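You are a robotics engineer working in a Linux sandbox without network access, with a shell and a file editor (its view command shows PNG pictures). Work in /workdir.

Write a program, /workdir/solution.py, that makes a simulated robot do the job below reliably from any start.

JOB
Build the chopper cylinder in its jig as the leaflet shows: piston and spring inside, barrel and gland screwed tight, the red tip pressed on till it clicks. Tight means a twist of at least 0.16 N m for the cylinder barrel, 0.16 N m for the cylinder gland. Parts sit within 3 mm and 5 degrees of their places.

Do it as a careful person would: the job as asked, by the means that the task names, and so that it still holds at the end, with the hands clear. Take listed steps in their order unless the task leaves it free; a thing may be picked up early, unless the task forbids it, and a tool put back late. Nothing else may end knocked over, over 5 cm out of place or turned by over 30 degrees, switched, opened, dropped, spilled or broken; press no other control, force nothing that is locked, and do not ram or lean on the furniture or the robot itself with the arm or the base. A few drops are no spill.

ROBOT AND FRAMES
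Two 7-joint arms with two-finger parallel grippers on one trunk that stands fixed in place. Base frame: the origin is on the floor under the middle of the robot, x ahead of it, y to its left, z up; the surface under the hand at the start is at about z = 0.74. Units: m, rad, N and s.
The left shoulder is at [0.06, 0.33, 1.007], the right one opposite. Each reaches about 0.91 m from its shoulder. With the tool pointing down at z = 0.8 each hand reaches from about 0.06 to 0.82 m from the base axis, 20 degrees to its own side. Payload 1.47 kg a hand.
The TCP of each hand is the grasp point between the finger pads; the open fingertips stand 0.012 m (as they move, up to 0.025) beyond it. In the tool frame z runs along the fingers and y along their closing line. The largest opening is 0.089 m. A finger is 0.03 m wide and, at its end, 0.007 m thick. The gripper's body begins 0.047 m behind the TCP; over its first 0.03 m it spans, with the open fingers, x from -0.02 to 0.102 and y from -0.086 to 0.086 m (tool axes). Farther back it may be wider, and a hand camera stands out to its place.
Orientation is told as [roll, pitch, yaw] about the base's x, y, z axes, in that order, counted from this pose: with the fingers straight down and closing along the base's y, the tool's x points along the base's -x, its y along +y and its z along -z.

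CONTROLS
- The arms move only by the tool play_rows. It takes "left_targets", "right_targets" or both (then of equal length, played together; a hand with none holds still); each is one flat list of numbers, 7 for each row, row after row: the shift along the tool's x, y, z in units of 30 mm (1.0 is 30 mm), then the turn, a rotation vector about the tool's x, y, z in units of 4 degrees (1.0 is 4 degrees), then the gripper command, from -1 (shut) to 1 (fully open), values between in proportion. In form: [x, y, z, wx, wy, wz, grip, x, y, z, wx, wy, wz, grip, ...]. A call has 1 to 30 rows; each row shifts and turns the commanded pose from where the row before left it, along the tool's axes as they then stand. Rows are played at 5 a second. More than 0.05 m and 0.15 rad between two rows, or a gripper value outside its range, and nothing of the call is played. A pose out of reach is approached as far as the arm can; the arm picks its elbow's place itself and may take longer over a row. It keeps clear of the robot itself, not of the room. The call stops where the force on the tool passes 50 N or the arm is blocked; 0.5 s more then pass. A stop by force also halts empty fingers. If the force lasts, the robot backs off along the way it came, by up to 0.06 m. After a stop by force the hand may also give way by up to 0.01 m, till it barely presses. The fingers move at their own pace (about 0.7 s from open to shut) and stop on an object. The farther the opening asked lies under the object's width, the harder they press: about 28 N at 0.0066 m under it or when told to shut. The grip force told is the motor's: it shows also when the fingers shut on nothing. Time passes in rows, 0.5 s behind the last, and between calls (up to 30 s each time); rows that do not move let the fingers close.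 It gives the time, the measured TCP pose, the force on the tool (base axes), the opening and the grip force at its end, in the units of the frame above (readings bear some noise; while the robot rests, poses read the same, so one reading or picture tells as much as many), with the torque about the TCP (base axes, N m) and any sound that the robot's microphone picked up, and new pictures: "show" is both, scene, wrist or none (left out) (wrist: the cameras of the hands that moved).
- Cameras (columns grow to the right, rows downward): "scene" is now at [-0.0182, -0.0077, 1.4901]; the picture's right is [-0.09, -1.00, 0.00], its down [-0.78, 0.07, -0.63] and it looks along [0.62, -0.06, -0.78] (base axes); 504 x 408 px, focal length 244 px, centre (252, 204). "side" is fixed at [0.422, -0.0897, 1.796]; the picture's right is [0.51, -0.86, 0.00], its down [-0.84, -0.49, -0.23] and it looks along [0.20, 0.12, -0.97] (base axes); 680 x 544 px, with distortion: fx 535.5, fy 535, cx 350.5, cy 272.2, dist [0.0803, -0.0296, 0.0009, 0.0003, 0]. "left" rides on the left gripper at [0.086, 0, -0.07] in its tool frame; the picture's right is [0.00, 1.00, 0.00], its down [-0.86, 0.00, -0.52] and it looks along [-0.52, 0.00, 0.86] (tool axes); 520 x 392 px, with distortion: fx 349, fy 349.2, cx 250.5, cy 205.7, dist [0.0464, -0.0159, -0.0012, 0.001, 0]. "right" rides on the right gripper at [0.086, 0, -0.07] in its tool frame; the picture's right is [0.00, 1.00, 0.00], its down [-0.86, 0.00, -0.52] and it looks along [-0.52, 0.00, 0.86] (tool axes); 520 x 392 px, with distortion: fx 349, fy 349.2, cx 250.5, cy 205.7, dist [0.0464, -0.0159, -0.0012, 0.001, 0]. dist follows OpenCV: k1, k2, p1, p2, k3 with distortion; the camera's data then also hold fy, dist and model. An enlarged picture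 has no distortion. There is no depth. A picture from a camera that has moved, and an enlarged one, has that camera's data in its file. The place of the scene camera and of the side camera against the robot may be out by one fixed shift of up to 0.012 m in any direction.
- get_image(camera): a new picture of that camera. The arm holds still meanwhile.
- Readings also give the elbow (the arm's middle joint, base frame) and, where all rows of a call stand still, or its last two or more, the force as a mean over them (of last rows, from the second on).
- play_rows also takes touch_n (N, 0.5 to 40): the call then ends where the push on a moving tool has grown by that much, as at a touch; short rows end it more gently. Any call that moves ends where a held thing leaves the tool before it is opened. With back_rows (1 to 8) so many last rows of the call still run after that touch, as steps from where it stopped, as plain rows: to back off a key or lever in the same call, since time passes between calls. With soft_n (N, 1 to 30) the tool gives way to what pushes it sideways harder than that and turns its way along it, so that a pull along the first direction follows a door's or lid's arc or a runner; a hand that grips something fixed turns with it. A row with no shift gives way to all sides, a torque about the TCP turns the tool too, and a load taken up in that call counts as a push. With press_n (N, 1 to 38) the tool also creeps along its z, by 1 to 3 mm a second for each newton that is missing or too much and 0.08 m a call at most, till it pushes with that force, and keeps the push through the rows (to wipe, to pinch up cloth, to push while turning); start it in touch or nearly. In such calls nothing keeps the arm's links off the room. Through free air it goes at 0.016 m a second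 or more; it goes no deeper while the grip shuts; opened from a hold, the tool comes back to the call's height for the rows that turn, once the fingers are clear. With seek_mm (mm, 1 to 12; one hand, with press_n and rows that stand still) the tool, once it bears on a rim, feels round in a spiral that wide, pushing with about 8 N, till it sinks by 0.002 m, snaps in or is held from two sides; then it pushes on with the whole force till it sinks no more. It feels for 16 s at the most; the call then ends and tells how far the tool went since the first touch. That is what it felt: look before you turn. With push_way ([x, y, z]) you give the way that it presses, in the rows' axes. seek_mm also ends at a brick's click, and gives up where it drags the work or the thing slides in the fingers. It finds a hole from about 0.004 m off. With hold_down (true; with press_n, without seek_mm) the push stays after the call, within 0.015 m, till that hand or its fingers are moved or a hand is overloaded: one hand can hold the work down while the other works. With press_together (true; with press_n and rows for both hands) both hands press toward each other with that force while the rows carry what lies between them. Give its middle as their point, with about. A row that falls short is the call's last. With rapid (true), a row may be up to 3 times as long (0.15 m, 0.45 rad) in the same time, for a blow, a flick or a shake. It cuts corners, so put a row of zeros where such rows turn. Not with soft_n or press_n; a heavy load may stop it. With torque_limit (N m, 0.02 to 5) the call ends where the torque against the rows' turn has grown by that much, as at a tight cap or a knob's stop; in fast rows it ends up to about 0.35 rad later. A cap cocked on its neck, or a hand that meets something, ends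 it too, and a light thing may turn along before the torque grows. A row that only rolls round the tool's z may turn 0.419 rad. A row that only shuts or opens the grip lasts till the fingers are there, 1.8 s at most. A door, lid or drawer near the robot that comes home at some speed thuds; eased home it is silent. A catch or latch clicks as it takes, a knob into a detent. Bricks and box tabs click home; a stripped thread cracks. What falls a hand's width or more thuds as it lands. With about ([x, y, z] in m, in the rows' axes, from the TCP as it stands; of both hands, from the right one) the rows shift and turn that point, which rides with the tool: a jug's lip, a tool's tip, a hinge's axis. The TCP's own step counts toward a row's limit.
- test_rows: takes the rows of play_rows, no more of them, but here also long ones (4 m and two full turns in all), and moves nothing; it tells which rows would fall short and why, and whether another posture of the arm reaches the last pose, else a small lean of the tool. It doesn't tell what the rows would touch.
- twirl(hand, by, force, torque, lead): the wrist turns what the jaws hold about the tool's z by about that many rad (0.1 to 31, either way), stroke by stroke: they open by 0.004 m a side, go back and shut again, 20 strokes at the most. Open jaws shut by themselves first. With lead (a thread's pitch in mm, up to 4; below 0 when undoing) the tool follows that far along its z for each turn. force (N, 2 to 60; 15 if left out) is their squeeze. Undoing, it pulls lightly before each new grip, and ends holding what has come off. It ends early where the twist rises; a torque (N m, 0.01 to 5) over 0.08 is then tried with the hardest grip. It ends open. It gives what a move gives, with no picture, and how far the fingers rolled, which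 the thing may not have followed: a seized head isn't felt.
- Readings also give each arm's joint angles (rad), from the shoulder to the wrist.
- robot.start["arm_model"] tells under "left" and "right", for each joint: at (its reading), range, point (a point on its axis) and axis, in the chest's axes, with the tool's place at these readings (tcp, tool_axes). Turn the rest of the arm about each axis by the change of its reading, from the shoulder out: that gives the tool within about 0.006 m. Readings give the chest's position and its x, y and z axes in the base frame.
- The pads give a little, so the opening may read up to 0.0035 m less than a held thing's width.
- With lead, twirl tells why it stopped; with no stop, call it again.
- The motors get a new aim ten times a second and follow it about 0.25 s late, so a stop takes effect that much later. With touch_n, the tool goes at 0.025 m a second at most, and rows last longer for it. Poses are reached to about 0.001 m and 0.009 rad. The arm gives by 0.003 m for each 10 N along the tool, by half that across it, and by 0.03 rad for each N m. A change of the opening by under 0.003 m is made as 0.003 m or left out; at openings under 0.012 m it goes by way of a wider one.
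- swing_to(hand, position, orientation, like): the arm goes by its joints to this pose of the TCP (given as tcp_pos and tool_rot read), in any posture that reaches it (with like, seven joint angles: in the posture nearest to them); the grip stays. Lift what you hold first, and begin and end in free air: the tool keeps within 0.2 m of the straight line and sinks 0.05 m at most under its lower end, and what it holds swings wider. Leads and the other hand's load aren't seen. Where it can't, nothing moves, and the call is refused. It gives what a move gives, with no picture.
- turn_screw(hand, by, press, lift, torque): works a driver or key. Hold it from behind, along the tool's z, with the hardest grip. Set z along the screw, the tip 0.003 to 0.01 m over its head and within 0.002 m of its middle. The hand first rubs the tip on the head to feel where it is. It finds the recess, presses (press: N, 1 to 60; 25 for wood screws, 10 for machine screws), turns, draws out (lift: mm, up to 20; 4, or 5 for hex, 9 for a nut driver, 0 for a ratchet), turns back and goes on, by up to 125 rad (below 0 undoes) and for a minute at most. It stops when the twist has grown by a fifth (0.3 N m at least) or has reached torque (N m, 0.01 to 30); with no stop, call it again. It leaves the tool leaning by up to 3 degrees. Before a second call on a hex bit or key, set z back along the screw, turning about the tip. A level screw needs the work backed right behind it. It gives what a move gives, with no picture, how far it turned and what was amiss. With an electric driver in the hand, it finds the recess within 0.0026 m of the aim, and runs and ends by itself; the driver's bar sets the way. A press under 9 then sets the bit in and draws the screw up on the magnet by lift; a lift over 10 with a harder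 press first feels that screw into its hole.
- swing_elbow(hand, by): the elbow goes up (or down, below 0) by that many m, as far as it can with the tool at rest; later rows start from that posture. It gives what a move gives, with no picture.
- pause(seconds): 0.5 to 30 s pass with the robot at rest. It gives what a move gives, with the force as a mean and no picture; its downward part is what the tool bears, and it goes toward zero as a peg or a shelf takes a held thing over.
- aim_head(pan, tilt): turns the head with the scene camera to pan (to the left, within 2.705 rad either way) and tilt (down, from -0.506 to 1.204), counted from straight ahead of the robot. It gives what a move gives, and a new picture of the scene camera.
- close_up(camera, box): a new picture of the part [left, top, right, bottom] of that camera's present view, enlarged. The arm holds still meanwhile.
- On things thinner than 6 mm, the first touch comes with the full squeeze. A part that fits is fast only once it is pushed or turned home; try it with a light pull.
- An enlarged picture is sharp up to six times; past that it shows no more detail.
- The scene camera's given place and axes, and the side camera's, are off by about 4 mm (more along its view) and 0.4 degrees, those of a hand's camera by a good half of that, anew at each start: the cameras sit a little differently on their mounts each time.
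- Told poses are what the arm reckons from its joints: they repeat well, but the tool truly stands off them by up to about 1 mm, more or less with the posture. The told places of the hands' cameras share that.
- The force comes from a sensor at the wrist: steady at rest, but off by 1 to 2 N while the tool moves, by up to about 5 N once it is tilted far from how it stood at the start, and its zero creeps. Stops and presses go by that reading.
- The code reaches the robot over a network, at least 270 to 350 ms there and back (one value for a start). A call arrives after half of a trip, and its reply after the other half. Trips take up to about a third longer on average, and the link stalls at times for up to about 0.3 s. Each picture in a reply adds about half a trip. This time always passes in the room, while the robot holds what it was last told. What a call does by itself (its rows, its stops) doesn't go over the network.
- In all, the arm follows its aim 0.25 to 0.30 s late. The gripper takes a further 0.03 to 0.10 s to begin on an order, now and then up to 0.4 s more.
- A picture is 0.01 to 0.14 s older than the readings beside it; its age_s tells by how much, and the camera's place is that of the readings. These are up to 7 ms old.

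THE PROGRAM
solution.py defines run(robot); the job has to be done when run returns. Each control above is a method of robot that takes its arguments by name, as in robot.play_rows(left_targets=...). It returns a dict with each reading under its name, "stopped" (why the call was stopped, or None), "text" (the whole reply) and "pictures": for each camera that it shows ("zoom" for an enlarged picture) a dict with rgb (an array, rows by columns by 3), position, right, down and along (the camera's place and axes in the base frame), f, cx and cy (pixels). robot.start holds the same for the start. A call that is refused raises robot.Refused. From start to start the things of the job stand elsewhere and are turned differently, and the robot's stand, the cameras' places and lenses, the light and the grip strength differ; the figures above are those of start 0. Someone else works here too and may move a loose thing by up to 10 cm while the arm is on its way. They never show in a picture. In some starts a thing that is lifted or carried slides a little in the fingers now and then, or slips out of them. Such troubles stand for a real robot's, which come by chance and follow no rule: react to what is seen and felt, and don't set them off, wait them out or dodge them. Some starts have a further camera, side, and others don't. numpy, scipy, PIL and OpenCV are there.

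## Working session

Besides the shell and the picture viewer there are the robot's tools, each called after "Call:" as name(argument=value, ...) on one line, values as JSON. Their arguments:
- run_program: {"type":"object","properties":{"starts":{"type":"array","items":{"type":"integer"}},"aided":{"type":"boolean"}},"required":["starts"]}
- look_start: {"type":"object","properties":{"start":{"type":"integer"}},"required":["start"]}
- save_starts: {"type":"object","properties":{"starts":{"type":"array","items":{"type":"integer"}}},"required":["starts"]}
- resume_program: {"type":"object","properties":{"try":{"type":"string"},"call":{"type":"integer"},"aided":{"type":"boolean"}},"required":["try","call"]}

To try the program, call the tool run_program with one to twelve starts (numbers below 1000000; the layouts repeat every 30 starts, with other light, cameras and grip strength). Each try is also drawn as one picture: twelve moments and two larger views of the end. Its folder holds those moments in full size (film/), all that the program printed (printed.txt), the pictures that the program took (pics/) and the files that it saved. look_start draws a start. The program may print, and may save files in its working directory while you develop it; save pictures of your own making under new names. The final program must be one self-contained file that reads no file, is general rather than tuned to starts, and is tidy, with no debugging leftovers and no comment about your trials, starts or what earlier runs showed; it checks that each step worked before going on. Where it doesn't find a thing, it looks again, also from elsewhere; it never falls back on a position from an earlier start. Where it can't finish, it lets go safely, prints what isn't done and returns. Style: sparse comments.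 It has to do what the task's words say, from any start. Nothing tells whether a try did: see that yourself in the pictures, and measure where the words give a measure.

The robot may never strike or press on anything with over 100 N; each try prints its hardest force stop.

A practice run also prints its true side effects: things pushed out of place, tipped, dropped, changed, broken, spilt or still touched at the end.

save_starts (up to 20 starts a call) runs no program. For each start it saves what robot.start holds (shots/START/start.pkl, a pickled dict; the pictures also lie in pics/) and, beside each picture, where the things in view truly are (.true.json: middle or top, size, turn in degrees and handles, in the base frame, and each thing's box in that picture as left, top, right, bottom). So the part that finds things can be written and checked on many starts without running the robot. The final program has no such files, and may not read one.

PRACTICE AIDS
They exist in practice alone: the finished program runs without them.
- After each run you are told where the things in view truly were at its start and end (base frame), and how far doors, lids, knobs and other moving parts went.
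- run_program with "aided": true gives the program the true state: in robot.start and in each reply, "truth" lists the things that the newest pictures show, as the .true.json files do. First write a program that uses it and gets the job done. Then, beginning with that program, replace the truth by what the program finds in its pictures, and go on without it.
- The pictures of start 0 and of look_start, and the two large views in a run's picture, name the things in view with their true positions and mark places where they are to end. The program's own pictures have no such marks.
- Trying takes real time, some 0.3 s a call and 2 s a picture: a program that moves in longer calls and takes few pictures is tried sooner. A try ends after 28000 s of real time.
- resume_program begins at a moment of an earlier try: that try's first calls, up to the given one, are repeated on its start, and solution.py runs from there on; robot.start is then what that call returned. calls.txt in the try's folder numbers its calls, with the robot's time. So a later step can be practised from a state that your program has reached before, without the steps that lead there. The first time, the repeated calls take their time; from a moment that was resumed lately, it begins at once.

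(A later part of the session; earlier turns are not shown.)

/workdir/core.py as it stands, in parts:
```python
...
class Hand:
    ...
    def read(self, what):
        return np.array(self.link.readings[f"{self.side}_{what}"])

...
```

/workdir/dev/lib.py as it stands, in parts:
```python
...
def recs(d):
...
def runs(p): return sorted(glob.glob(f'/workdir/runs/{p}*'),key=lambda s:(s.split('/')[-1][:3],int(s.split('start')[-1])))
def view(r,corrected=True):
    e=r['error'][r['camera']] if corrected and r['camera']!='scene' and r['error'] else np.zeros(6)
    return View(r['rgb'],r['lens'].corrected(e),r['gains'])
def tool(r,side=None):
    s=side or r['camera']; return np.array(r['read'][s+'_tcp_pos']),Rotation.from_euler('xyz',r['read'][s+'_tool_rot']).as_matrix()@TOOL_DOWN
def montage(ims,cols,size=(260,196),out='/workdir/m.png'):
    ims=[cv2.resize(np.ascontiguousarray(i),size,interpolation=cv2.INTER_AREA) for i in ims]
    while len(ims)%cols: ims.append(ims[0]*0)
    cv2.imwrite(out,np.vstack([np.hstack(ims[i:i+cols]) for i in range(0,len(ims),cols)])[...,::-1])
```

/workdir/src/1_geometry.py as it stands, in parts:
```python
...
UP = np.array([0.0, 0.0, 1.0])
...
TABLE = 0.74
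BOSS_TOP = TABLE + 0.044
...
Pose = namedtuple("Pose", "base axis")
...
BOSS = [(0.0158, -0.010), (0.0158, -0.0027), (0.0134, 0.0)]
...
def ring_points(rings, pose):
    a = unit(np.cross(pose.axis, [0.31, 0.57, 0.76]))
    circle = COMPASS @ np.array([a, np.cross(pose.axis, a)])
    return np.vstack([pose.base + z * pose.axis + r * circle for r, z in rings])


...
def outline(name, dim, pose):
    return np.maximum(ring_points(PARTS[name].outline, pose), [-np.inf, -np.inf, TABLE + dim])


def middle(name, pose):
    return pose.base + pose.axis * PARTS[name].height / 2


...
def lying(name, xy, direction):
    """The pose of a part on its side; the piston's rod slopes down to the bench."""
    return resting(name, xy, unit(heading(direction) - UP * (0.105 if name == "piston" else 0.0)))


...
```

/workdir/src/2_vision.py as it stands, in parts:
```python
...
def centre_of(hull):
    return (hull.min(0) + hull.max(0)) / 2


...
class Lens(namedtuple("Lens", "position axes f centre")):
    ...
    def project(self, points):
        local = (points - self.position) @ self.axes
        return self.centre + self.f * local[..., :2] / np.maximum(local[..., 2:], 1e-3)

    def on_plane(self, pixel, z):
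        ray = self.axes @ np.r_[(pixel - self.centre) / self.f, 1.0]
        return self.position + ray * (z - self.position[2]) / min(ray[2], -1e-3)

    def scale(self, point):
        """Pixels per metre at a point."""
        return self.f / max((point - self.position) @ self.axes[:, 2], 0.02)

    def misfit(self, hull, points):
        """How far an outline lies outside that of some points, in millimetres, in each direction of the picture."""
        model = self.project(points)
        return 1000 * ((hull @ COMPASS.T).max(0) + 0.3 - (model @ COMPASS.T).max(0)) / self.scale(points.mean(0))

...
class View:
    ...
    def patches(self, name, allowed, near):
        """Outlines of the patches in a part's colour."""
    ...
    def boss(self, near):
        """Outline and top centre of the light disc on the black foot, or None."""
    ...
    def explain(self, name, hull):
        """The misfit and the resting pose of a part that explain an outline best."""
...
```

```bash
cd /workdir && cd dev && cat > q1.py <<'E'
exec(open('lib.py').read())
rs=[r for r in recs('/workdir/runs/017_start21') if r['tag'].startswith(('measure','look')) and 'barrel' in r['tag']]
print([(r['n'],r['tag']) for r in rs])
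rs6=[r for r in recs('/workdir/runs/017_start6') if r['tag'].startswith(('look'))]
montage([r['rgb'] for r in rs[:8]]+[r['rgb'] for r in rs6[:4]],4,(390,294))
E
python3 q1.py; grep -n "measure\|< look\|choose_grip barrel (" ../runs/017_start21/log.txt | head -40
```

```text
[(37, 'look left barrel'), (40, 'measure left barrel'), (42, 'look left barrel'), (45, 'measure left barrel'), (47, 'look left barrel'), (50, 'measure left barrel'), (52, 'look left barrel'), (55, 'measure left barrel'), (57, 'look left barrel'), (61, 'look left barrel'), (64, 'measure left barrel'), (66, 'look left barrel'), (69, 'measure left barrel'), (71, 'look left barrel'), (74, 'measure left barrel'), (76, 'look left barrel'), (79, 'measure left barrel'), (81, 'look left barrel'), (85, 'look left barrel'), (88, 'measure left barrel'), (90, 'look left barrel'), (93, 'measure left barrel'), (96, 'look left barrel'), (99, 'measure left barrel'), (101, 'look left barrel'), (104, 'measure left barrel'), (106, 'look left barrel'), (110, 'look left barrel'), (113, 'measure left barrel'), (115, 'look left barrel'), (118, 'measure left barrel'), (120, 'look left barrel'), (123, 'measure left barrel'), (125, 'look left barrel'), (128, 'measure left barrel'), (130, 'look left barrel'), (134, 'look left barrel'), (137, 'measure left barrel'), (140, 'look left barrel'), (143, 'measure left barrel'), (146, 'look left barrel'), (149, 'measure left barrel'), (152, 'look left barrel'), (155, 'measure left barrel'), (158, 'look left barrel'), (162, 'look left barrel'), (165, 'look right barrel'), (168, 'measure right barrel')]
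47:< choose_grip barrel (0.7s) left yaw 184.0 lean 18.0 q [0.22 0.7  0.03 1.24 0.08 1.5  0.29]
52:< look left barrel (0.1s) True true [0.576, 0.165, 0.76] tilt 90 yaw -176.0 err_mm [ 0.5 -0.   0. ] axis [1.   0.08 0.  ]
54:< choose_grip barrel (0.8s) left yaw 185.0 lean 18.0 q [0.22 0.72 0.03 1.21 0.08 1.51 0.31]
57:> measure left barrel
58:      [40] picture left measure left barrel
59:< measure left barrel (0.1s) False true [0.576, 0.165, 0.76] tilt 90 yaw -176.0 err_mm [ 0.5 -0.   0. ] axis [1.   0.08 0.  ]
62:< choose_grip barrel (0.7s) left yaw 185.0 lean 18.0 q [0.22 0.72 0.03 1.21 0.08 1.51 0.31]
65:< look left barrel (0.1s) True true [0.576, 0.165, 0.76] tilt 90 yaw -176.0 err_mm [0.8 0.2 0. ] axis [1.   0.06 0.  ]
67:< choose_grip barrel (0.7s) left yaw 183.0 lean 18.0 q [0.23 0.72 0.03 1.2  0.08 1.52 0.29]
70:> measure left barrel
71:      [45] picture left measure left barrel
72:< measure left barrel (0.1s) False true [0.576, 0.165, 0.76] tilt 90 yaw -176.0 err_mm [0.8 0.2 0. ] axis [1.   0.06 0.  ]
75:< choose_grip barrel (0.7s) left yaw 183.0 lean 18.0 q [0.23 0.72 0.03 1.2  0.08 1.52 0.29]
78:< look left barrel (0.3s) True true [0.576, 0.165, 0.76] tilt 90 yaw -176.0 err_mm [ 0.9 -0.3  0. ] axis [1.   0.09 0.  ]
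80:< choose_grip barrel (0.7s) left yaw 185.0 lean 18.0 q [0.22 0.72 0.03 1.21 0.08 1.51 0.32]
83:> measure left barrel
84:      [50] picture left measure left barrel
85:< measure left barrel (0.1s) False true [0.576, 0.165, 0.76] tilt 90 yaw -176.0 err_mm [ 0.9 -0.3  0. ] axis [1.   0.09 0.  ]
88:< choose_grip barrel (0.7s) left yaw 185.0 lean 18.0 q [0.22 0.72 0.03 1.21 0.08 1.51 0.32]
91:< look left barrel (0.1s) True true [0.576, 0.165, 0.76] tilt 90 yaw -176.0 err_mm [0.9 0.  0. ] axis [1.   0.07 0.  ]
93:< choose_grip barrel (0.7s) left yaw 184.0 lean 18.0 q [0.22 0.72 0.03 1.2  0.08 1.52 0.3 ]
96:> measure left barrel
97:      [55] picture left measure left barrel
98:< measure left barrel (0.1s) False true [0.576, 0.165, 0.76] tilt 90 yaw -176.0 err_mm [0.9 0.  0. ] axis [1.   0.07 0.  ]
101:< choose_grip barrel (0.7s) left yaw 184.0 lean 18.0 q [0.22 0.72 0.03 1.2  0.08 1.52 0.3 ]
104:< look left barrel (0.1s) True true [0.576, 0.165, 0.76] tilt 90 yaw -176.0 err_mm [0.9 0.  0. ] axis [1.   0.07 0.  ]
111:< choose_grip barrel (0.7s) left yaw 184.0 lean 18.0 q [0.23 0.72 0.03 1.2  0.08 1.52 0.3 ]
115:< look left barrel (0.1s) True true [0.576, 0.165, 0.76] tilt 90 yaw -176.0 err_mm [ 0.9 -0.2  0. ] axis [1.   0.08 0.  ]
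117:< choose_grip barrel (0.7s) left yaw 185.0 lean 18.0 q [0.22 0.72 0.03 1.21 0.08 1.51 0.31]
120:> measure left barrel
121:      [64] picture left measure left barrel
122:< measure left barrel (0.1s) False true [0.576, 0.165, 0.76] tilt 90 yaw -176.0 err_mm [ 0.9 -0.2  0. ] axis [1.   0.08 0.  ]
125:< choose_grip barrel (0.8s) left yaw 185.0 lean 18.0 q [0.22 0.72 0.03 1.21 0.08 1.51 0.31]
128:< look left barrel (0.1s) True true [0.576, 0.165, 0.76] tilt 90 yaw -176.0 err_mm [0.7 0.2 0. ] axis [1.   0.06 0.  ]
130:< choose_grip barrel (0.7s) left yaw 184.0 lean 18.0 q [0.23 0.72 0.03 1.2  0.08 1.52 0.3 ]
133:> measure left barrel
134:      [69] picture left measure left barrel
135:< measure left barrel (0.1s) False true [0.576, 0.165, 0.76] tilt 90 yaw -176.0 err_mm [0.7 0.2 0. ] axis [1.   0.06 0.  ]
138:< choose_grip barrel (0.8s) left yaw 184.0 lean 18.0 q [0.23 0.72 0.03 1.2  0.08 1.52 0.3 ]
141:< look left barrel (0.1s) True true [0.576, 0.165, 0.76] tilt 90 yaw -176.0 err_mm [ 0.9 -0.2  0. ] axis [1.   0.08 0.  ]
```

View /workdir/m.png

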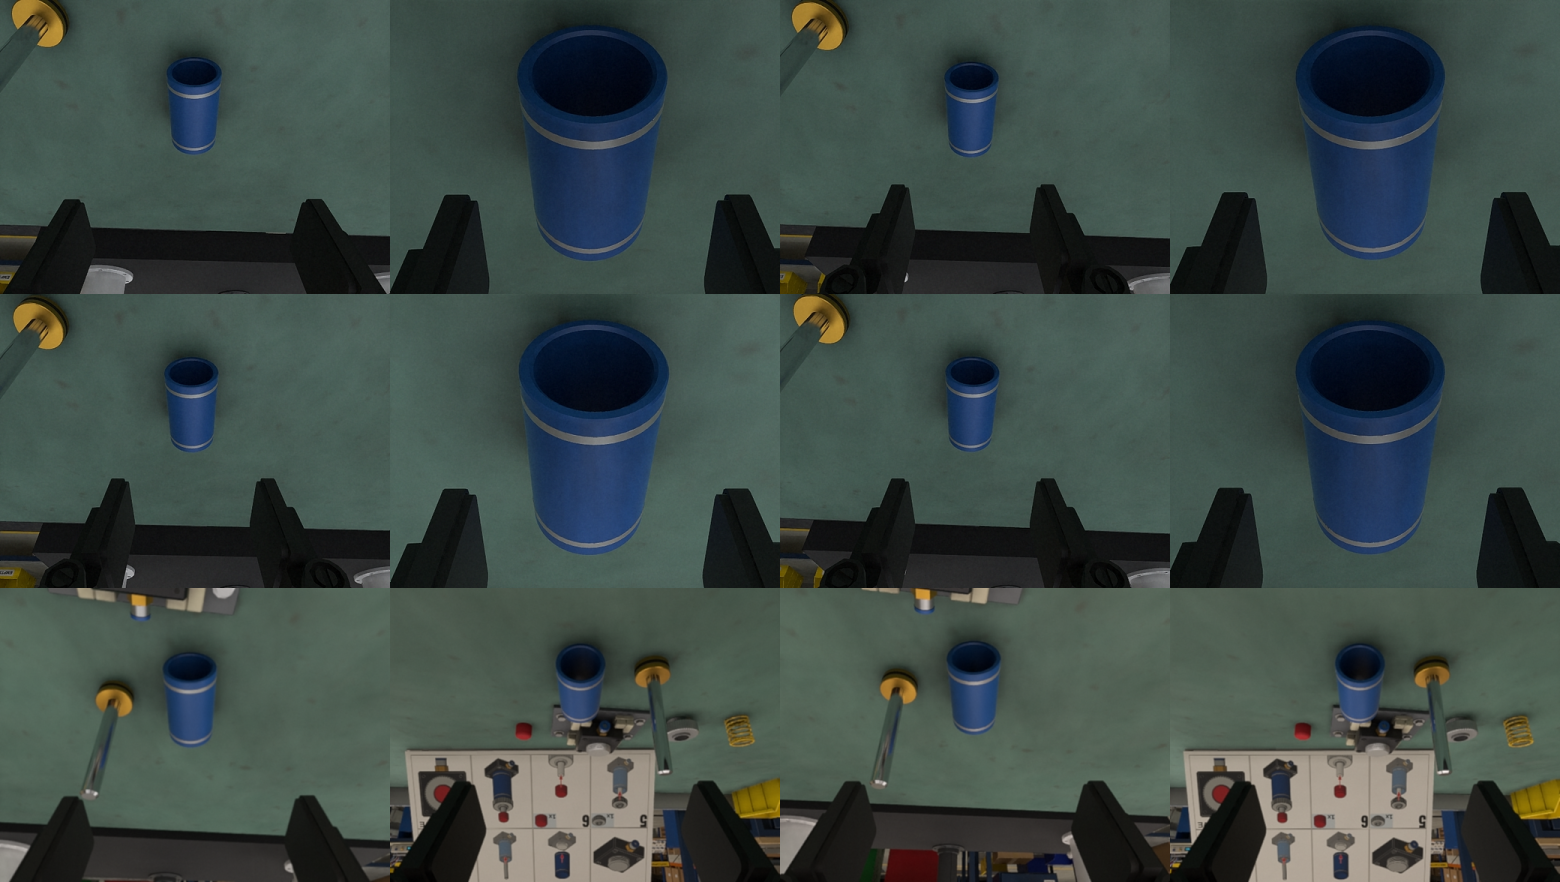

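```bash
cd /workdir/dev && cat > q1.py <<'E'
exec(open('lib.py').read())
rs=[r for r in recs('/workdir/runs/017_start21') if r['tag'].startswith(('measure')) and 'barrel' in r['tag']]
r=rs[0]; v=view(r); near=np.array([0.54,0.162,0.76])
for hull in v.patches('barrel',np.ones(v.light.shape,bool),near):
    under = v.lens.on_plane(centre_of(hull), TABLE + 0.015)
    print(np.ptp(hull,axis=0).max()/v.lens.scale(under), hull.min(), v.explain('barrel',hull))
    pose=lying('barrel',(0.576,0.165),0.07)
    print(v.lens.misfit(hull,outline('barrel',0,pose)))
    im=r['rgb'].copy(); cv2.polylines(im,[hull.astype(np.int32)],True,(255,0,0)); 
    for p in v.lens.project(outline('barrel',0,pose)): cv2.circle(im,tuple(p.astype(int)),1,(0,255,0))
    montage([im,np.dstack([v.masks['blue']*255]*3).astype(np.uint8)],2,(780,588)); break
E
python3 q1.py
```

```text
0.07102760814045853 33.0 (np.float64(1.8581158689932025), Pose(base=array([0.54, 0.16, 0.76]), axis=array([0.99, 0.11, 0.  ])))
[-1.4  -1.77 -1.74 -2.12 -2.58 -3.06 -3.54 -3.88 -4.2  -4.52 -4.67 -4.87 -4.94 -4.91 -4.81 -4.61 -4.41 -4.09 -3.85 -3.4  -3.04 -2.65 -2.35 -1.87 -1.55 -1.1  -0.77 -0.39 -0.    0.36  0.83  1.12  1.42
  1.66  1.89  2.02  2.03  2.01  1.94  1.69  1.45  1.19  0.8   0.45  0.09 -0.31 -0.65 -1.01]
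```

View /workdir/m.png

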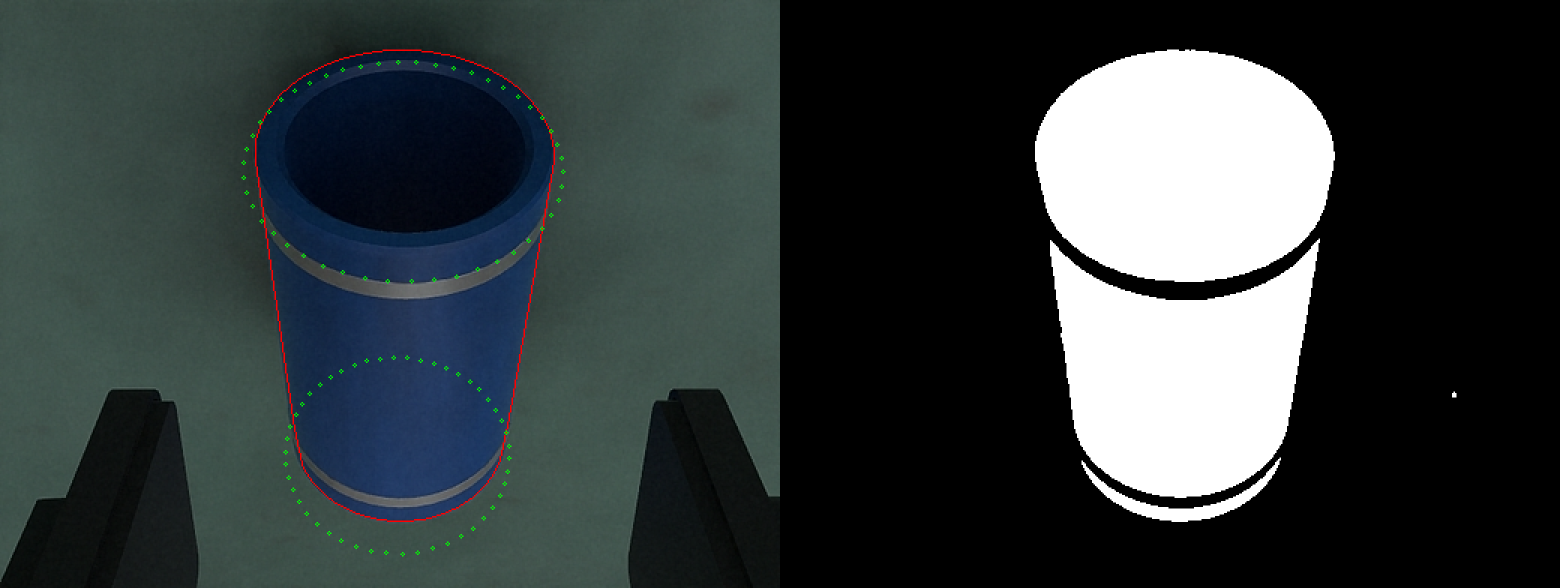

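```bash
cd /workdir/dev && grep -h "< calibrate" ../runs/01[4-7]*/log.txt | cut -c1-170; cat > q1.py <<'E'
exec(open('lib.py').read())
for d in runs('017')+runs('015')+runs('014'):
  for r in recs(d):
    if not r['tag'].startswith(('measure','look')) or 'barrel' not in r['tag'] or 'barrel' not in r['T']: continue
    t=r['T']['barrel']; v=view(r); near=np.array(t['centre'])
    hs=v.patches('barrel',np.ones(v.light.shape,bool),near)
    if not hs: continue
    m,pose=v.explain('barrel',hs[0]); p,R=tool(r)
    mf=v.lens.misfit(hs[0],outline('barrel',0,pose))
    print(r['run'],r['n'],r['tag'][:12],t['size'],t['tilt'],'misfit %.2f mean %.2f'%(m,mf.mean()),(middle('barrel',pose)-near)*1000,'f %.0f'%r['lens'].f,'dist %.3f'%np.linalg.norm(near-v.lens.position),'lean %.0f'%np.degrees(np.arctan2(-R[2, 0], -R[2, 2])))
    if r['n']>70: break
E
python3 q1.py
```

```text
< calibrate left (0.4s) boss [0.6309 0.0489 0.784 ] error [-0.243  -1.1824 -4.8822 -1.3168 -0.4044  0.1209] foot [0.624, 0.05, 0.768]
< calibrate right (0.4s) boss [0.6308 0.0493 0.784 ] error [ 0.4954  2.224  -1.0691 -2.6742 -0.2014 -0.3088] foot [0.624, 0.05, 0.768]
< calibrate left (0.4s) boss [0.6302 0.1001 0.784 ] error [-0.3603 -1.5404 -3.5975 -0.6413  1.2135  0.8649] foot [0.623, 0.1, 0.768]
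< calibrate right (0.5s) boss [0.6303 0.0996 0.784 ] error [ 2.4382  1.061  -2.0333 -4.6746  0.6244 -0.6479] foot [0.623, 0.1, 0.768]
< calibrate left (0.4s) boss [ 0.6805 -0.0514  0.784 ] error [-3.1291 -1.4385 -5.0204 -9.4601  4.2682  3.7721] foot [0.673, -0.05, 0.768]
< calibrate right (0.5s) boss [ 0.6796 -0.0516  0.784 ] error [-1.189  -2.195  -5.3582  1.7669  1.0746  1.1968] foot [0.673, -0.05, 0.768]
< calibrate left (0.4s) boss [0.63   0.1491 0.784 ] error [ 1.2913 -0.6254  0.3267 -3.5658 -0.3695 -1.4693] foot [0.624, 0.15, 0.768]
< calibrate right (0.5s) boss [0.6295 0.1496 0.784 ] error [-0.7266  1.6725 -1.3723 -3.7566 -0.0375  0.1533] foot [0.624, 0.15, 0.768]
< calibrate left (0.5s) boss [ 0.6811 -0.001   0.784 ] error [ 0.1392 -0.7668  1.0532 -3.0422  0.0425  0.6916] foot [0.673, 0.0, 0.768]
< calibrate right (0.5s) boss [ 0.6781 -0.0012  0.784 ] error [-0.5534  1.3577 -2.5774 -1.9197 -1.6324 -0.9041] foot [0.673, 0.0, 0.768]
< calibrate left (0.5s) boss [ 0.7305 -0.051   0.784 ] error [-1.231  -3.8591  8.1315 -4.9891 -0.9959  0.5817] foot [0.723, -0.05, 0.768]
< calibrate right (0.5s) boss [ 0.73   -0.0514  0.784 ] error [-1.7606  2.084   4.277  -3.1702 -0.6272  0.1482] foot [0.723, -0.05, 0.768]
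< calibrate left (0.5s) boss [0.6301 0.0495 0.784 ] error [-0.0389 -2.2108  1.2145 -0.9183  0.2733  0.0527] foot [0.624, 0.05, 0.768]
< calibrate right (0.5s) boss [0.6288 0.0495 0.784 ] error [-1.079   2.8727  3.6495 -2.634  -0.1576  0.2568] foot [0.624, 0.05, 0.768]
< calibrate left (0.5s) boss [0.6801 0.0994 0.784 ] error [ 3.7492 -1.8015 -0.3325 -0.8487  2.0359 -0.6307] foot [0.674, 0.1, 0.768]
< calibrate right (0.5s) boss [0.6794 0.0988 0.784 ] error [ 0.6135 -1.6785  3.7934 -1.966  -4.0755 -2.3708] foot [0.674, 0.1, 0.768]
< calibrate left (0.5s) boss [0.6302 0.0498 0.784 ] error [-1.9432  1.4309 -1.2709 -3.7852 -1.0951 -0.0515] foot [0.624, 0.05, 0.768]
< calibrate right (0.5s) boss [0.6298 0.0511 0.784 ] error [-0.2714 -3.4012 -3.9735  0.4     1.6356  1.4468] foot [0.624, 0.05, 0.768]
< calibrate left (0.5s) boss [0.6798 0.0996 0.784 ] error [-0.1114 -1.9746  1.6896  0.2793  0.3659  0.2931] foot [0.674, 0.1, 0.768]
< calibrate right (0.5s) boss [0.6795 0.1007 0.784 ] error [ 1.5888 -2.1102  5.7807 -0.2397 -0.5976 -1.0076] foot [0.674, 0.1, 0.768]
< calibrate left (0.5s) boss [ 0.6299 -0.0004  0.784 ] error [ 1.1462 -0.9593 -1.5546 -0.4833  2.1106  0.7815] foot [0.623, 0.0, 0.768]
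< calibrate right (0.5s) boss [ 0.6296 -0.0011  0.784 ] error [ 1.7699  0.3699 -7.0803  0.3486  2.9337  1.0568] foot [0.623, 0.0, 0.768]
< calibrate left (0.6s) boss [0.6299 0.0494 0.784 ] error [ 0.9725 -1.0853 -2.8926  0.1467 -0.2885 -0.9185] foot [0.623, 0.05, 0.768]
< calibrate right (0.5s) boss [0.6308 0.049  0.784 ] error [ 2.9858 -0.4507 -3.7883 -1.6797  3.5579  1.1015] foot [0.623, 0.05, 0.768]
< calibrate left (0.6s) boss [0.6305 0.0495 0.784 ] error [-0.2323 -1.4736 -1.1492 -0.6911 -0.9577 -0.2746] foot [0.624, 0.05, 0.768]
< calibrate right (0.5s) boss [0.6306 0.0493 0.784 ] error [ 0.2588  2.2717  0.7237 -0.626   0.9272  0.5211] foot [0.624, 0.05, 0.768]
< calibrate left (0.6s) boss [ 0.6298 -0.0509  0.784 ] error [-1.135  -0.2229 -2.3863 -1.9593 -2.5622 -0.8673] foot [0.623, -0.05, 0.768]
< calibrate right (0.6s) boss [ 0.6297 -0.0514  0.784 ] error [ 0.077   2.403   1.3789 -0.8526 -1.0956 -0.5771] foot [0.623, -0.05, 0.768]
< calibrate left (0.6s) boss [0.6301 0.0495 0.784 ] error [ 0.0363 -2.1907  1.1979 -0.9383 -0.0256 -0.1764] foot [0.624, 0.05, 0.768]
< calibrate right (0.6s) boss [0.6288 0.0495 0.784 ] error [-1.1     2.8661  3.4599 -2.3709 -0.146   0.377 ] foot [0.624, 0.05, 0.768]
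< calibrate left (0.7s) boss [ 0.7305 -0.0509  0.784 ] error [-1.4179 -3.856   8.2783 -5.1816 -0.947   0.533 ] foot [0.723, -0.05, 0.768]
< calibrate right (0.7s) boss [ 0.7301 -0.0513  0.784 ] error [-1.3243  2.399   3.9488 -1.5316 -2.1474 -0.8002] foot [0.723, -0.05, 0.768]
< calibrate left (0.7s) boss [0.6302 0.0498 0.784 ] error [-1.9555  1.4652 -1.3837 -3.6931 -1.0746  0.1559] foot [0.624, 0.05, 0.768]
< calibrate right (0.7s) boss [0.6298 0.051  0.784 ] error [ 0.0289 -3.8833 -3.6552 -0.5739  0.9258  0.9414] foot [0.624, 0.05, 0.768]
< calibrate left (0.7s) boss [0.6798 0.0997 0.784 ] error [-0.0577 -1.9913  1.8478  0.2696  0.2504  0.1842] foot [0.674, 0.1, 0.768]
< calibrate right (0.7s) boss [0.6793 0.1005 0.784 ] error [ 1.4968 -2.3191  5.9082 -0.956  -0.336  -0.9092] foot [0.674, 0.1, 0.768]
< calibrate left (0.7s) boss [0.63   0.0493 0.784 ] error [ 0.9157 -1.0659 -2.7492  0.1175  0.1719 -0.3269] foot [0.623, 0.05, 0.768]
< calibrate right (0.7s) boss [0.6307 0.049  0.784 ] error [ 3.102  -0.0131 -4.0877 -0.0457  3.3747  0.7878] foot [0.623, 0.05, 0.768]
017_start6 36 look right b [0.04, 0.04, 0.07] 90 misfit 0.31 mean -0.29 [0.28 1.34 0.  ] f 354 dist 0.223 lean 18
017_start6 39 look left ba [0.04, 0.04, 0.07] 90 misfit 3.50 mean 3.35 [-1.71  5.86  0.  ] f 354 dist 0.250 lean 37
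017_start6 47 look left ba [0.04, 0.04, 0.07] 90 misfit 0.28 mean -0.23 [0.76 0.62 0.  ] f 354 dist 0.228 lean 24
017_start6 49 look left ba [0.04, 0.04, 0.07] 90 misfit 3.51 mean 3.40 [-1.31  5.6   0.  ] f 354 dist 0.250 lean 37
017_start6 51 look left ba [0.04, 0.04, 0.07] 90 misfit 0.25 mean -0.16 [0.71 0.59 0.  ] f 354 dist 0.231 lean 24
017_start6 53 look left ba [0.04, 0.04, 0.07] 90 misfit 3.51 mean 3.35 [-1.47  5.62  0.  ] f 354 dist 0.249 lean 37
017_start6 61 look left ba [0.04, 0.04, 0.07] 90 misfit 0.23 mean -0.18 [0.75 0.57 0.  ] f 354 dist 0.228 lean 24
017_start6 63 look left ba [0.04, 0.04, 0.07] 90 misfit 3.54 mean 3.39 [-1.76  5.8   0.  ] f 354 dist 0.250 lean 37
017_start6 65 look left ba [0.04, 0.04, 0.07] 90 misfit 0.25 mean -0.13 [0.36 0.49 0.  ] f 354 dist 0.230 lean 24
017_start6 69 look left ba [0.04, 0.04, 0.07] 90 misfit 3.53 mean 3.37 [-1.34  6.02  0.  ] f 354 dist 0.250 lean 37
017_start6 77 look left ba [0.04, 0.04, 0.07] 90 misfit 0.26 mean -0.17 [0.44 0.55 0.  ] f 354 dist 0.228 lean 24
017_start7 37 look left ba [0.04, 0.04, 0.07] 90 misfit 0.35 mean 0.27 [ 0.02 -0.43  0.  ] f 354 dist 0.228 lean 24
017_start7 40 measure left [0.04, 0.04, 0.07] 90 misfit 0.38 mean 0.36 [-0.38 -0.25  0.  ] f 683 dist 0.160 lean 24
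017_start7 64 look right b [0.04, 0.04, 0.07] 90 misfit 0.95 mean -0.95 [-0.76  0.21  0.  ] f 354 dist 0.217 lean 18
017_start7 67 measure righ [0.04, 0.04, 0.07] 90 misfit 1.02 mean -0.99 [-0.71  1.31  0.  ] f 657 dist 0.151 lean 18
017_start9 40 look left ba [0.04, 0.04, 0.07] 90 misfit 0.31 mean -0.05 [0.43 0.74 0.  ] f 354 dist 0.228 lean 18
017_start9 43 measure left [0.04, 0.04, 0.07] 90 misfit 0.17 mean 0.11 [0.21 0.87 0.  ] f 657 dist 0.161 lean 18
017_start9 69 look right b [0.04, 0.04, 0.07] 90 misfit 0.41 mean -0.39 [-0.84 -0.95  0.  ] f 354 dist 0.239 lean 30
017_start9 72 measure righ [0.04, 0.04, 0.07] 90 misfit 0.70 mean -0.69 [-0.79 -0.49  0.  ] f 771 dist 0.176 lean 37
017_start21 37 look left ba [0.04, 0.04, 0.07] 90 misfit 1.31 mean -1.30 [ 0.5  -0.01  0.  ] f 354 dist 0.212 lean 18
017_start21 40 measure left [0.04, 0.04, 0.07] 90 misfit 1.86 mean -1.82 [ 2.02 -0.43  0.  ] f 663 dist 0.150 lean 18
017_start21 42 look left ba [0.04, 0.04, 0.07] 90 misfit 1.33 mean -1.33 [0.77 0.17 0.  ] f 354 dist 0.215 lean 18
017_start21 45 measure left [0.04, 0.04, 0.07] 90 misfit 1.86 mean -1.82 [ 2.18 -0.03  0.  ] f 660 dist 0.150 lean 18
017_start21 47 look left ba [0.04, 0.04, 0.07] 90 misfit 1.32 mean -1.32 [ 0.91 -0.27  0.  ] f 354 dist 0.215 lean 18
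017_start21 50 measure left [0.04, 0.04, 0.07] 90 misfit 1.86 mean -1.82 [ 2.09 -0.42  0.  ] f 663 dist 0.150 lean 18
017_start21 52 look left ba [0.04, 0.04, 0.07] 90 misfit 1.32 mean -1.32 [0.86 0.   0.  ] f 354 dist 0.216 lean 18
017_start21 55 measure left [0.04, 0.04, 0.07] 90 misfit 1.88 mean -1.84 [2.24 0.62 0.  ] f 660 dist 0.151 lean 18
017_start21 57 look left ba [0.04, 0.04, 0.07] 90 misfit 1.30 mean -1.30 [0.89 0.02 0.  ] f 354 dist 0.216 lean 18
017_start21 61 look left ba [0.04, 0.04, 0.07] 90 misfit 1.33 mean -1.32 [ 0.88 -0.23  0.  ] f 354 dist 0.216 lean 18
017_start21 64 measure left [0.04, 0.04, 0.07] 90 misfit 1.88 mean -1.85 [ 2.1  -0.37  0.  ] f 657 dist 0.150 lean 18
017_start21 66 look left ba [0.04, 0.04, 0.07] 90 misfit 1.27 mean -1.26 [0.65 0.2  0.  ] f 354 dist 0.216 lean 18
017_start21 69 measure left [0.04, 0.04, 0.07] 90 misfit 1.83 mean -1.79 [ 1.91 -0.21  0.  ] f 660 dist 0.150 lean 18
017_start21 71 look left ba [0.04, 0.04, 0.07] 90 misfit 1.36 mean -1.35 [ 0.93 -0.16  0.  ] f 354 dist 0.215 lean 18
015_start4 37 look left ba [0.04, 0.04, 0.07] 90 misfit 0.21 mean 0.09 [0.89 0.28 0.  ] f 354 dist 0.224 lean 24
015_start4 40 measure left [0.04, 0.04, 0.07] 90 misfit 0.25 mean 0.24 [1.04 0.07 0.  ] f 692 dist 0.161 lean 24
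015_start4 53 look left ba [0.04, 0.04, 0.07] 0 misfit 0.92 mean -0.83 [-0.08 -1.21  0.  ] f 354 dist 0.238 lean -0
015_start4 56 measure left [0.04, 0.04, 0.07] 0 misfit 0.35 mean 0.24 [-0.15 -0.33  0.  ] f 707 dist 0.162 lean 0
015_start5 38 look left ba [0.04, 0.04, 0.07] 90 misfit 0.19 mean 0.03 [ 1.26 -1.19  0.  ] f 354 dist 0.227 lean 24
015_start5 41 measure left [0.04, 0.04, 0.07] 90 misfit 0.18 mean 0.14 [ 1.26 -1.14  0.  ] f 690 dist 0.163 lean 24
015_start5 54 look left ba [0.04, 0.04, 0.07] 0 misfit 0.82 mean -0.73 [ 1.25 -0.88  0.  ] f 354 dist 0.240 lean 0
015_start5 57 measure left [0.04, 0.04, 0.07] 0 misfit 0.23 mean 0.03 [-0.2  -0.54  0.  ] f 707 dist 0.162 lean 0
015_start6 37 look left ba [0.04, 0.04, 0.07] 90 misfit 0.25 mean -0.16 [0.65 0.46 0.  ] f 354 dist 0.228 lean 24
015_start7 36 look right b [0.04, 0.04, 0.07] 90 misfit 0.66 mean -0.66 [-0.04 -0.26  0.  ] f 354 dist 0.231 lean 30
015_start7 39 measure righ [0.04, 0.04, 0.07] 90 misfit 0.94 mean -0.90 [-1.28 -0.62  0.  ] f 726 dist 0.159 lean 30
015_start7 54 look left ba [0.04, 0.04, 0.07] 180 misfit 0.52 mean -0.38 [-1.09 -0.21  0.  ] f 354 dist 0.237 lean 0
015_start7 57 measure left [0.04, 0.04, 0.07] 180 misfit 0.40 mean 0.36 [-0.13 -0.17  0.  ] f 707 dist 0.161 lean 0
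015_start8 38 look left ba [0.04, 0.04, 0.07] 90 misfit 0.29 mean -0.17 [0.06 1.13 0.  ] f 354 dist 0.229 lean 24
015_start8 41 measure left [0.04, 0.04, 0.07] 90 misfit 5.49 mean -4.59 [-26.12 -13.69   0.  ] f 693 dist 0.132 lean 24
015_start8 43 look left ba [0.04, 0.04, 0.07] 90 misfit 0.32 mean -0.07 [0.24 0.65 0.  ] f 354 dist 0.202 lean 24
015_start8 51 look right b [0.04, 0.04, 0.07] 90 misfit 0.22 mean -0.07 [-1.34 -0.9   0.  ] f 354 dist 0.239 lean 24
015_start8 54 measure righ [0.04, 0.04, 0.07] 90 misfit 0.17 mean 0.06 [-1.2  -0.44  0.  ] f 694 dist 0.171 lean 24
015_start8 68 look left ba [0.04, 0.04, 0.07] 0 misfit 0.97 mean -0.91 [-0.72 -0.08  0.  ] f 354 dist 0.241 lean 0
015_start8 71 measure left [0.04, 0.04, 0.07] 0 misfit 0.26 mean -0.02 [0.58 0.08 0.  ] f 707 dist 0.165 lean -0
015_start9 40 look left ba [0.04, 0.04, 0.07] 90 misfit 0.38 mean 0.06 [0.57 0.77 0.  ] f 354 dist 0.234 lean 24
015_start9 43 measure left [0.04, 0.04, 0.07] 90 misfit 0.15 mean 0.07 [0.22 1.38 0.  ] f 686 dist 0.164 lean 24
015_start9 57 look left ba [0.04, 0.04, 0.07] 180 misfit 0.83 mean -0.76 [-0.68 -0.47  0.  ] f 354 dist 0.241 lean 0
015_start9 60 measure left [0.04, 0.04, 0.07] 180 misfit 0.28 mean 0.09 [-0.37 -0.02  0.  ] f 707 dist 0.166 lean 0
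015_start20 36 look right b [0.04, 0.04, 0.07] 90 misfit 0.17 mean 0.01 [-1.56  0.15  0.  ] f 354 dist 0.218 lean -0
015_start20 39 measure righ [0.04, 0.04, 0.07] 90 misfit 0.10 mean 0.06 [-1.95  0.76  0.  ] f 633 dist 0.152 lean -0
015_start20 52 look right b [0.04, 0.04, 0.07] 0 misfit 0.65 mean -0.53 [-0.64 -1.66  0.  ] f 354 dist 0.248 lean -7
015_start20 55 measure righ [0.04, 0.04, 0.07] 0 misfit 0.24 mean 0.00 [-0.73 -1.36  0.  ] f 738 dist 0.169 lean -7
015_start21 36 look right b [0.04, 0.04, 0.07] 90 misfit 0.38 mean -0.35 [-0.54 -0.89  0.  ] f 354 dist 0.228 lean 24
015_start21 39 measure righ [0.04, 0.04, 0.07] 90 misfit 0.15 mean -0.12 [-0.79 -1.08  0.  ] f 689 dist 0.157 lean 24
015_start21 50 look right b [0.04, 0.04, 0.07] 90 misfit 7.59 mean -7.59 [ 6.5  12.71  0.  ] f 354 dist 0.314 lean -14
015_start21 58 look right b [0.04, 0.04, 0.07] 90 misfit 0.25 mean -0.13 [ 1.29 -0.79  0.  ] f 354 dist 0.228 lean 30
015_start21 61 measure righ [0.04, 0.04, 0.07] 90 misfit 0.31 mean 0.30 [ 1.71 -0.54  0.  ] f 730 dist 0.163 lean 30
015_start21 75 look right b [0.04, 0.04, 0.07] 180 misfit 0.45 mean -0.04 [-0.76 -1.28  0.  ] f 354 dist 0.243 lean -14
014_start0 36 look right b [0.04, 0.04, 0.07] 90 misfit 0.30 mean 0.16 [-0.06 -0.97  0.  ] f 354 dist 0.228 lean 24
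014_start0 37 look right b [0.04, 0.04, 0.07] 90 misfit 0.31 mean 0.30 [-0.21 -0.75  0.  ] f 925 dist 0.228 lean 24
014_start0 52 look right b [0.04, 0.04, 0.07] 0 misfit 0.65 mean -0.39 [ 2.09 -1.11  0.  ] f 354 dist 0.243 lean -7
014_start0 53 look right b [0.04, 0.04, 0.07] 0 misfit 0.48 mean -0.27 [ 1.92 -0.94  0.  ] f 1158 dist 0.243 lean -7
014_start1 37 look left ba [0.04, 0.04, 0.07] 90 misfit 0.31 mean 0.19 [-0.33  1.24  0.  ] f 354 dist 0.233 lean 24
014_start1 38 look left ba [0.04, 0.04, 0.07] 90 misfit 0.36 mean 0.36 [-0.32  1.55  0.  ] f 934 dist 0.233 lean 24
014_start1 46 look left ba [0.04, 0.04, 0.07] 90 misfit 0.37 mean 0.11 [1.64 1.46 0.  ] f 354 dist 0.235 lean 24
014_start1 47 look left ba [0.04, 0.04, 0.07] 90 misfit 0.41 mean 0.34 [1.82 1.58 0.  ] f 1094 dist 0.234 lean 24
014_start1 49 look left ba [0.04, 0.04, 0.07] 90 misfit 0.30 mean 0.22 [-0.48 -1.15  0.  ] f 354 dist 0.231 lean 24
014_start1 50 look left ba [0.04, 0.04, 0.07] 90 misfit 0.37 mean 0.37 [-0.45 -0.95  0.  ] f 920 dist 0.231 lean 24
014_start1 69 look right b [0.04, 0.04, 0.07] 0 misfit 0.59 mean -0.26 [-0.78 -0.59  0.  ] f 354 dist 0.244 lean -7
014_start1 70 look right b [0.04, 0.04, 0.07] 0 misfit 0.44 mean -0.16 [-0.63 -0.54  0.  ] f 1165 dist 0.244 lean -7
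014_start2 37 look left ba [0.04, 0.04, 0.07] 90 misfit 0.70 mean 0.69 [-2.36 -0.02  0.  ] f 354 dist 0.235 lean 24
014_start2 38 look left ba [0.04, 0.04, 0.07] 90 misfit 0.79 mean 0.79 [-2.54  0.24  0.  ] f 930 dist 0.235 lean 24
014_start2 57 look right b [0.04, 0.04, 0.07] 0 misfit 0.61 mean -0.31 [-1.82 -1.97  0.  ] f 354 dist 0.244 lean -0
014_start2 58 look right b [0.04, 0.04, 0.07] 0 misfit 0.57 mean 0.33 [-1.04 -1.58  0.  ] f 1076 dist 0.244 lean -0
014_start3 37 look left ba [0.04, 0.04, 0.07] 90 misfit 0.82 mean 0.82 [-1.77 -0.55  0.  ] f 354 dist 0.224 lean 18
014_start3 38 look left ba [0.04, 0.04, 0.07] 90 misfit 0.88 mean 0.88 [-1.82 -0.43  0.  ] f 916 dist 0.224 lean 18
014_start3 56 look left ba [0.04, 0.04, 0.07] 0 misfit 0.38 mean -0.00 [ 1.01 -0.44  0.  ] f 354 dist 0.240 lean 0
014_start3 57 look left ba [0.04, 0.04, 0.07] 0 misfit 0.66 mean 0.63 [ 0.2  -0.39  0.  ] f 1083 dist 0.240 lean 0
```

```bash
cd /workdir/dev && cat > q2.py <<'E'
exec(open('lib.py').read())
ims=[]
for d,side in (('017_start21','left'),('017_start7','right'),('017_start9','left')):
  for r in recs('/workdir/runs/'+d):
    if r['tag']=='calibrate '+side and not r['wide']:
        v=view(r,False); f=r['T']['foot']['centre']; near=np.array([round(f[0]+0.0065,2),f[1],BOSS_TOP])
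        hull,b=v.boss(near); im=r['rgb'].copy()
        cv2.polylines(im,[hull.astype(np.int32)],True,(255,0,0))
        pts=ring_points(BOSS,Pose(b,UP))
        cv2.polylines(im,[cv2.convexHull(v.lens.project(pts).astype(np.int32))],True,(0,255,0))
        print(d,(b-near)*1000,v.lens.misfit(hull,pts).mean(),v.lens.misfit(hull,pts).std())
        ims.append(im)
montage(ims,4,(390,294))
E
python3 q2.py
```

```text
017_start21 [-1.13 -2.25  0.  ] -0.1297604498967952 0.030692590935749404
017_start21 [ 2.89 -1.35  0.  ] 0.998936361551222 1.4807279384100716
017_start21 [1.25 1.96 0.  ] 1.1755950522677692 1.5477649461652732
017_start21 [ 0.67 -2.27  0.  ] -0.11376610983226747 0.03677298075708898
017_start7 [-2.01  1.06  0.  ] 0.04581487634803488 0.03879952945521727
017_start7 [ 1.   -1.29  0.  ] 0.01643209212274111 0.10968373697894457
017_start7 [0.61 1.04 0.  ] 1.4114839012736746 1.7806293385208898
017_start7 [-1.44  1.71  0.  ] 0.04253007078474119 0.029778999683600274
017_start9 [0.35 1.33 0.  ] -0.17050696927523332 0.052372634906235914Traceback (most recent call last):
  File "/workdir/dev/q2.py", line 7, in <module>
    hull,b=v.boss(near); im=r['rgb'].copy()
    ^^^^^^
TypeError: cannot unpack non-iterable NoneType object
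```

View /workdir/m.png

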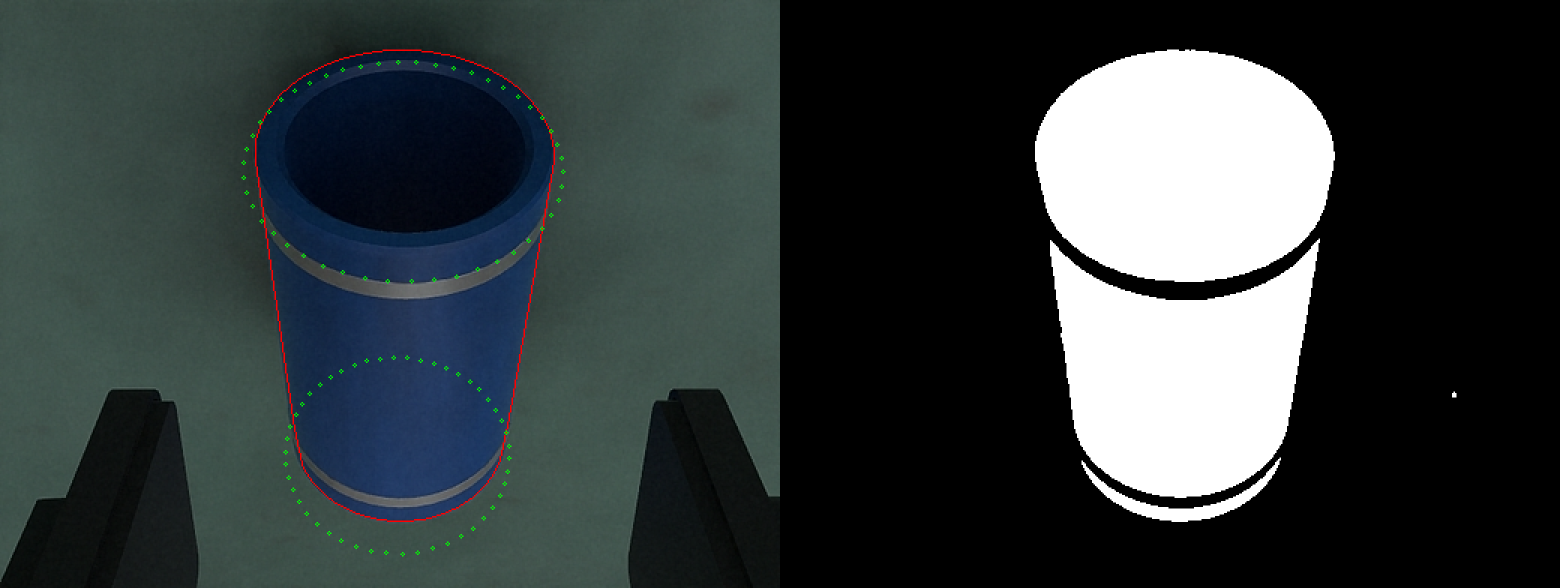

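```bash
cd /workdir/dev && cat > q2.py <<'E'
exec(open('lib.py').read())
ims=[];n=0
for d in runs('014')+runs('015')+runs('016')+runs('017'):
  for r in recs(d):
    if r['tag'].startswith('calibrate') and not r['wide']:
        v=view(r,False); near=v.lens.on_plane(np.array([260,196.]),BOSS_TOP); n+=1
        o=v.boss(near); im=r['rgb'].copy()
        if o is None: print(d,r['n'],'none'); ims.append(im); continue
        hull,b=o
        cv2.polylines(im,[hull.astype(np.int32)],True,(255,0,0))
        pts=ring_points(BOSS,Pose(b,UP))
        cv2.polylines(im,[cv2.convexHull(v.lens.project(pts).astype(np.int32))],True,(0,255,0))
        m=v.lens.misfit(hull,pts)
        if m.std()>0.25: print(d,r['n'],m.mean(),m.std()); ims.append(im)
print(n,len(ims))
montage(ims[:20],5,(312,235))
E
python3 q2.py
```

```text
/workdir/runs/015_start5 31 1.340809576036051 1.8171285366989267
/workdir/runs/015_start7 31 1.3770767595292421 1.783503664823745
/workdir/runs/015_start9 14 none
/workdir/runs/015_start21 14 0.9362441005362995 1.4920439042813547
/workdir/runs/015_start21 17 1.114912737802588 1.5289157601378205
/workdir/runs/017_start7 31 1.3628092761254116 1.7627424591315144
/workdir/runs/017_start9 14 none
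/workdir/runs/017_start21 14 0.9290271785190686 1.4663029914100802
/workdir/runs/017_start21 17 1.121202083676932 1.5337675162678999
154 9
```

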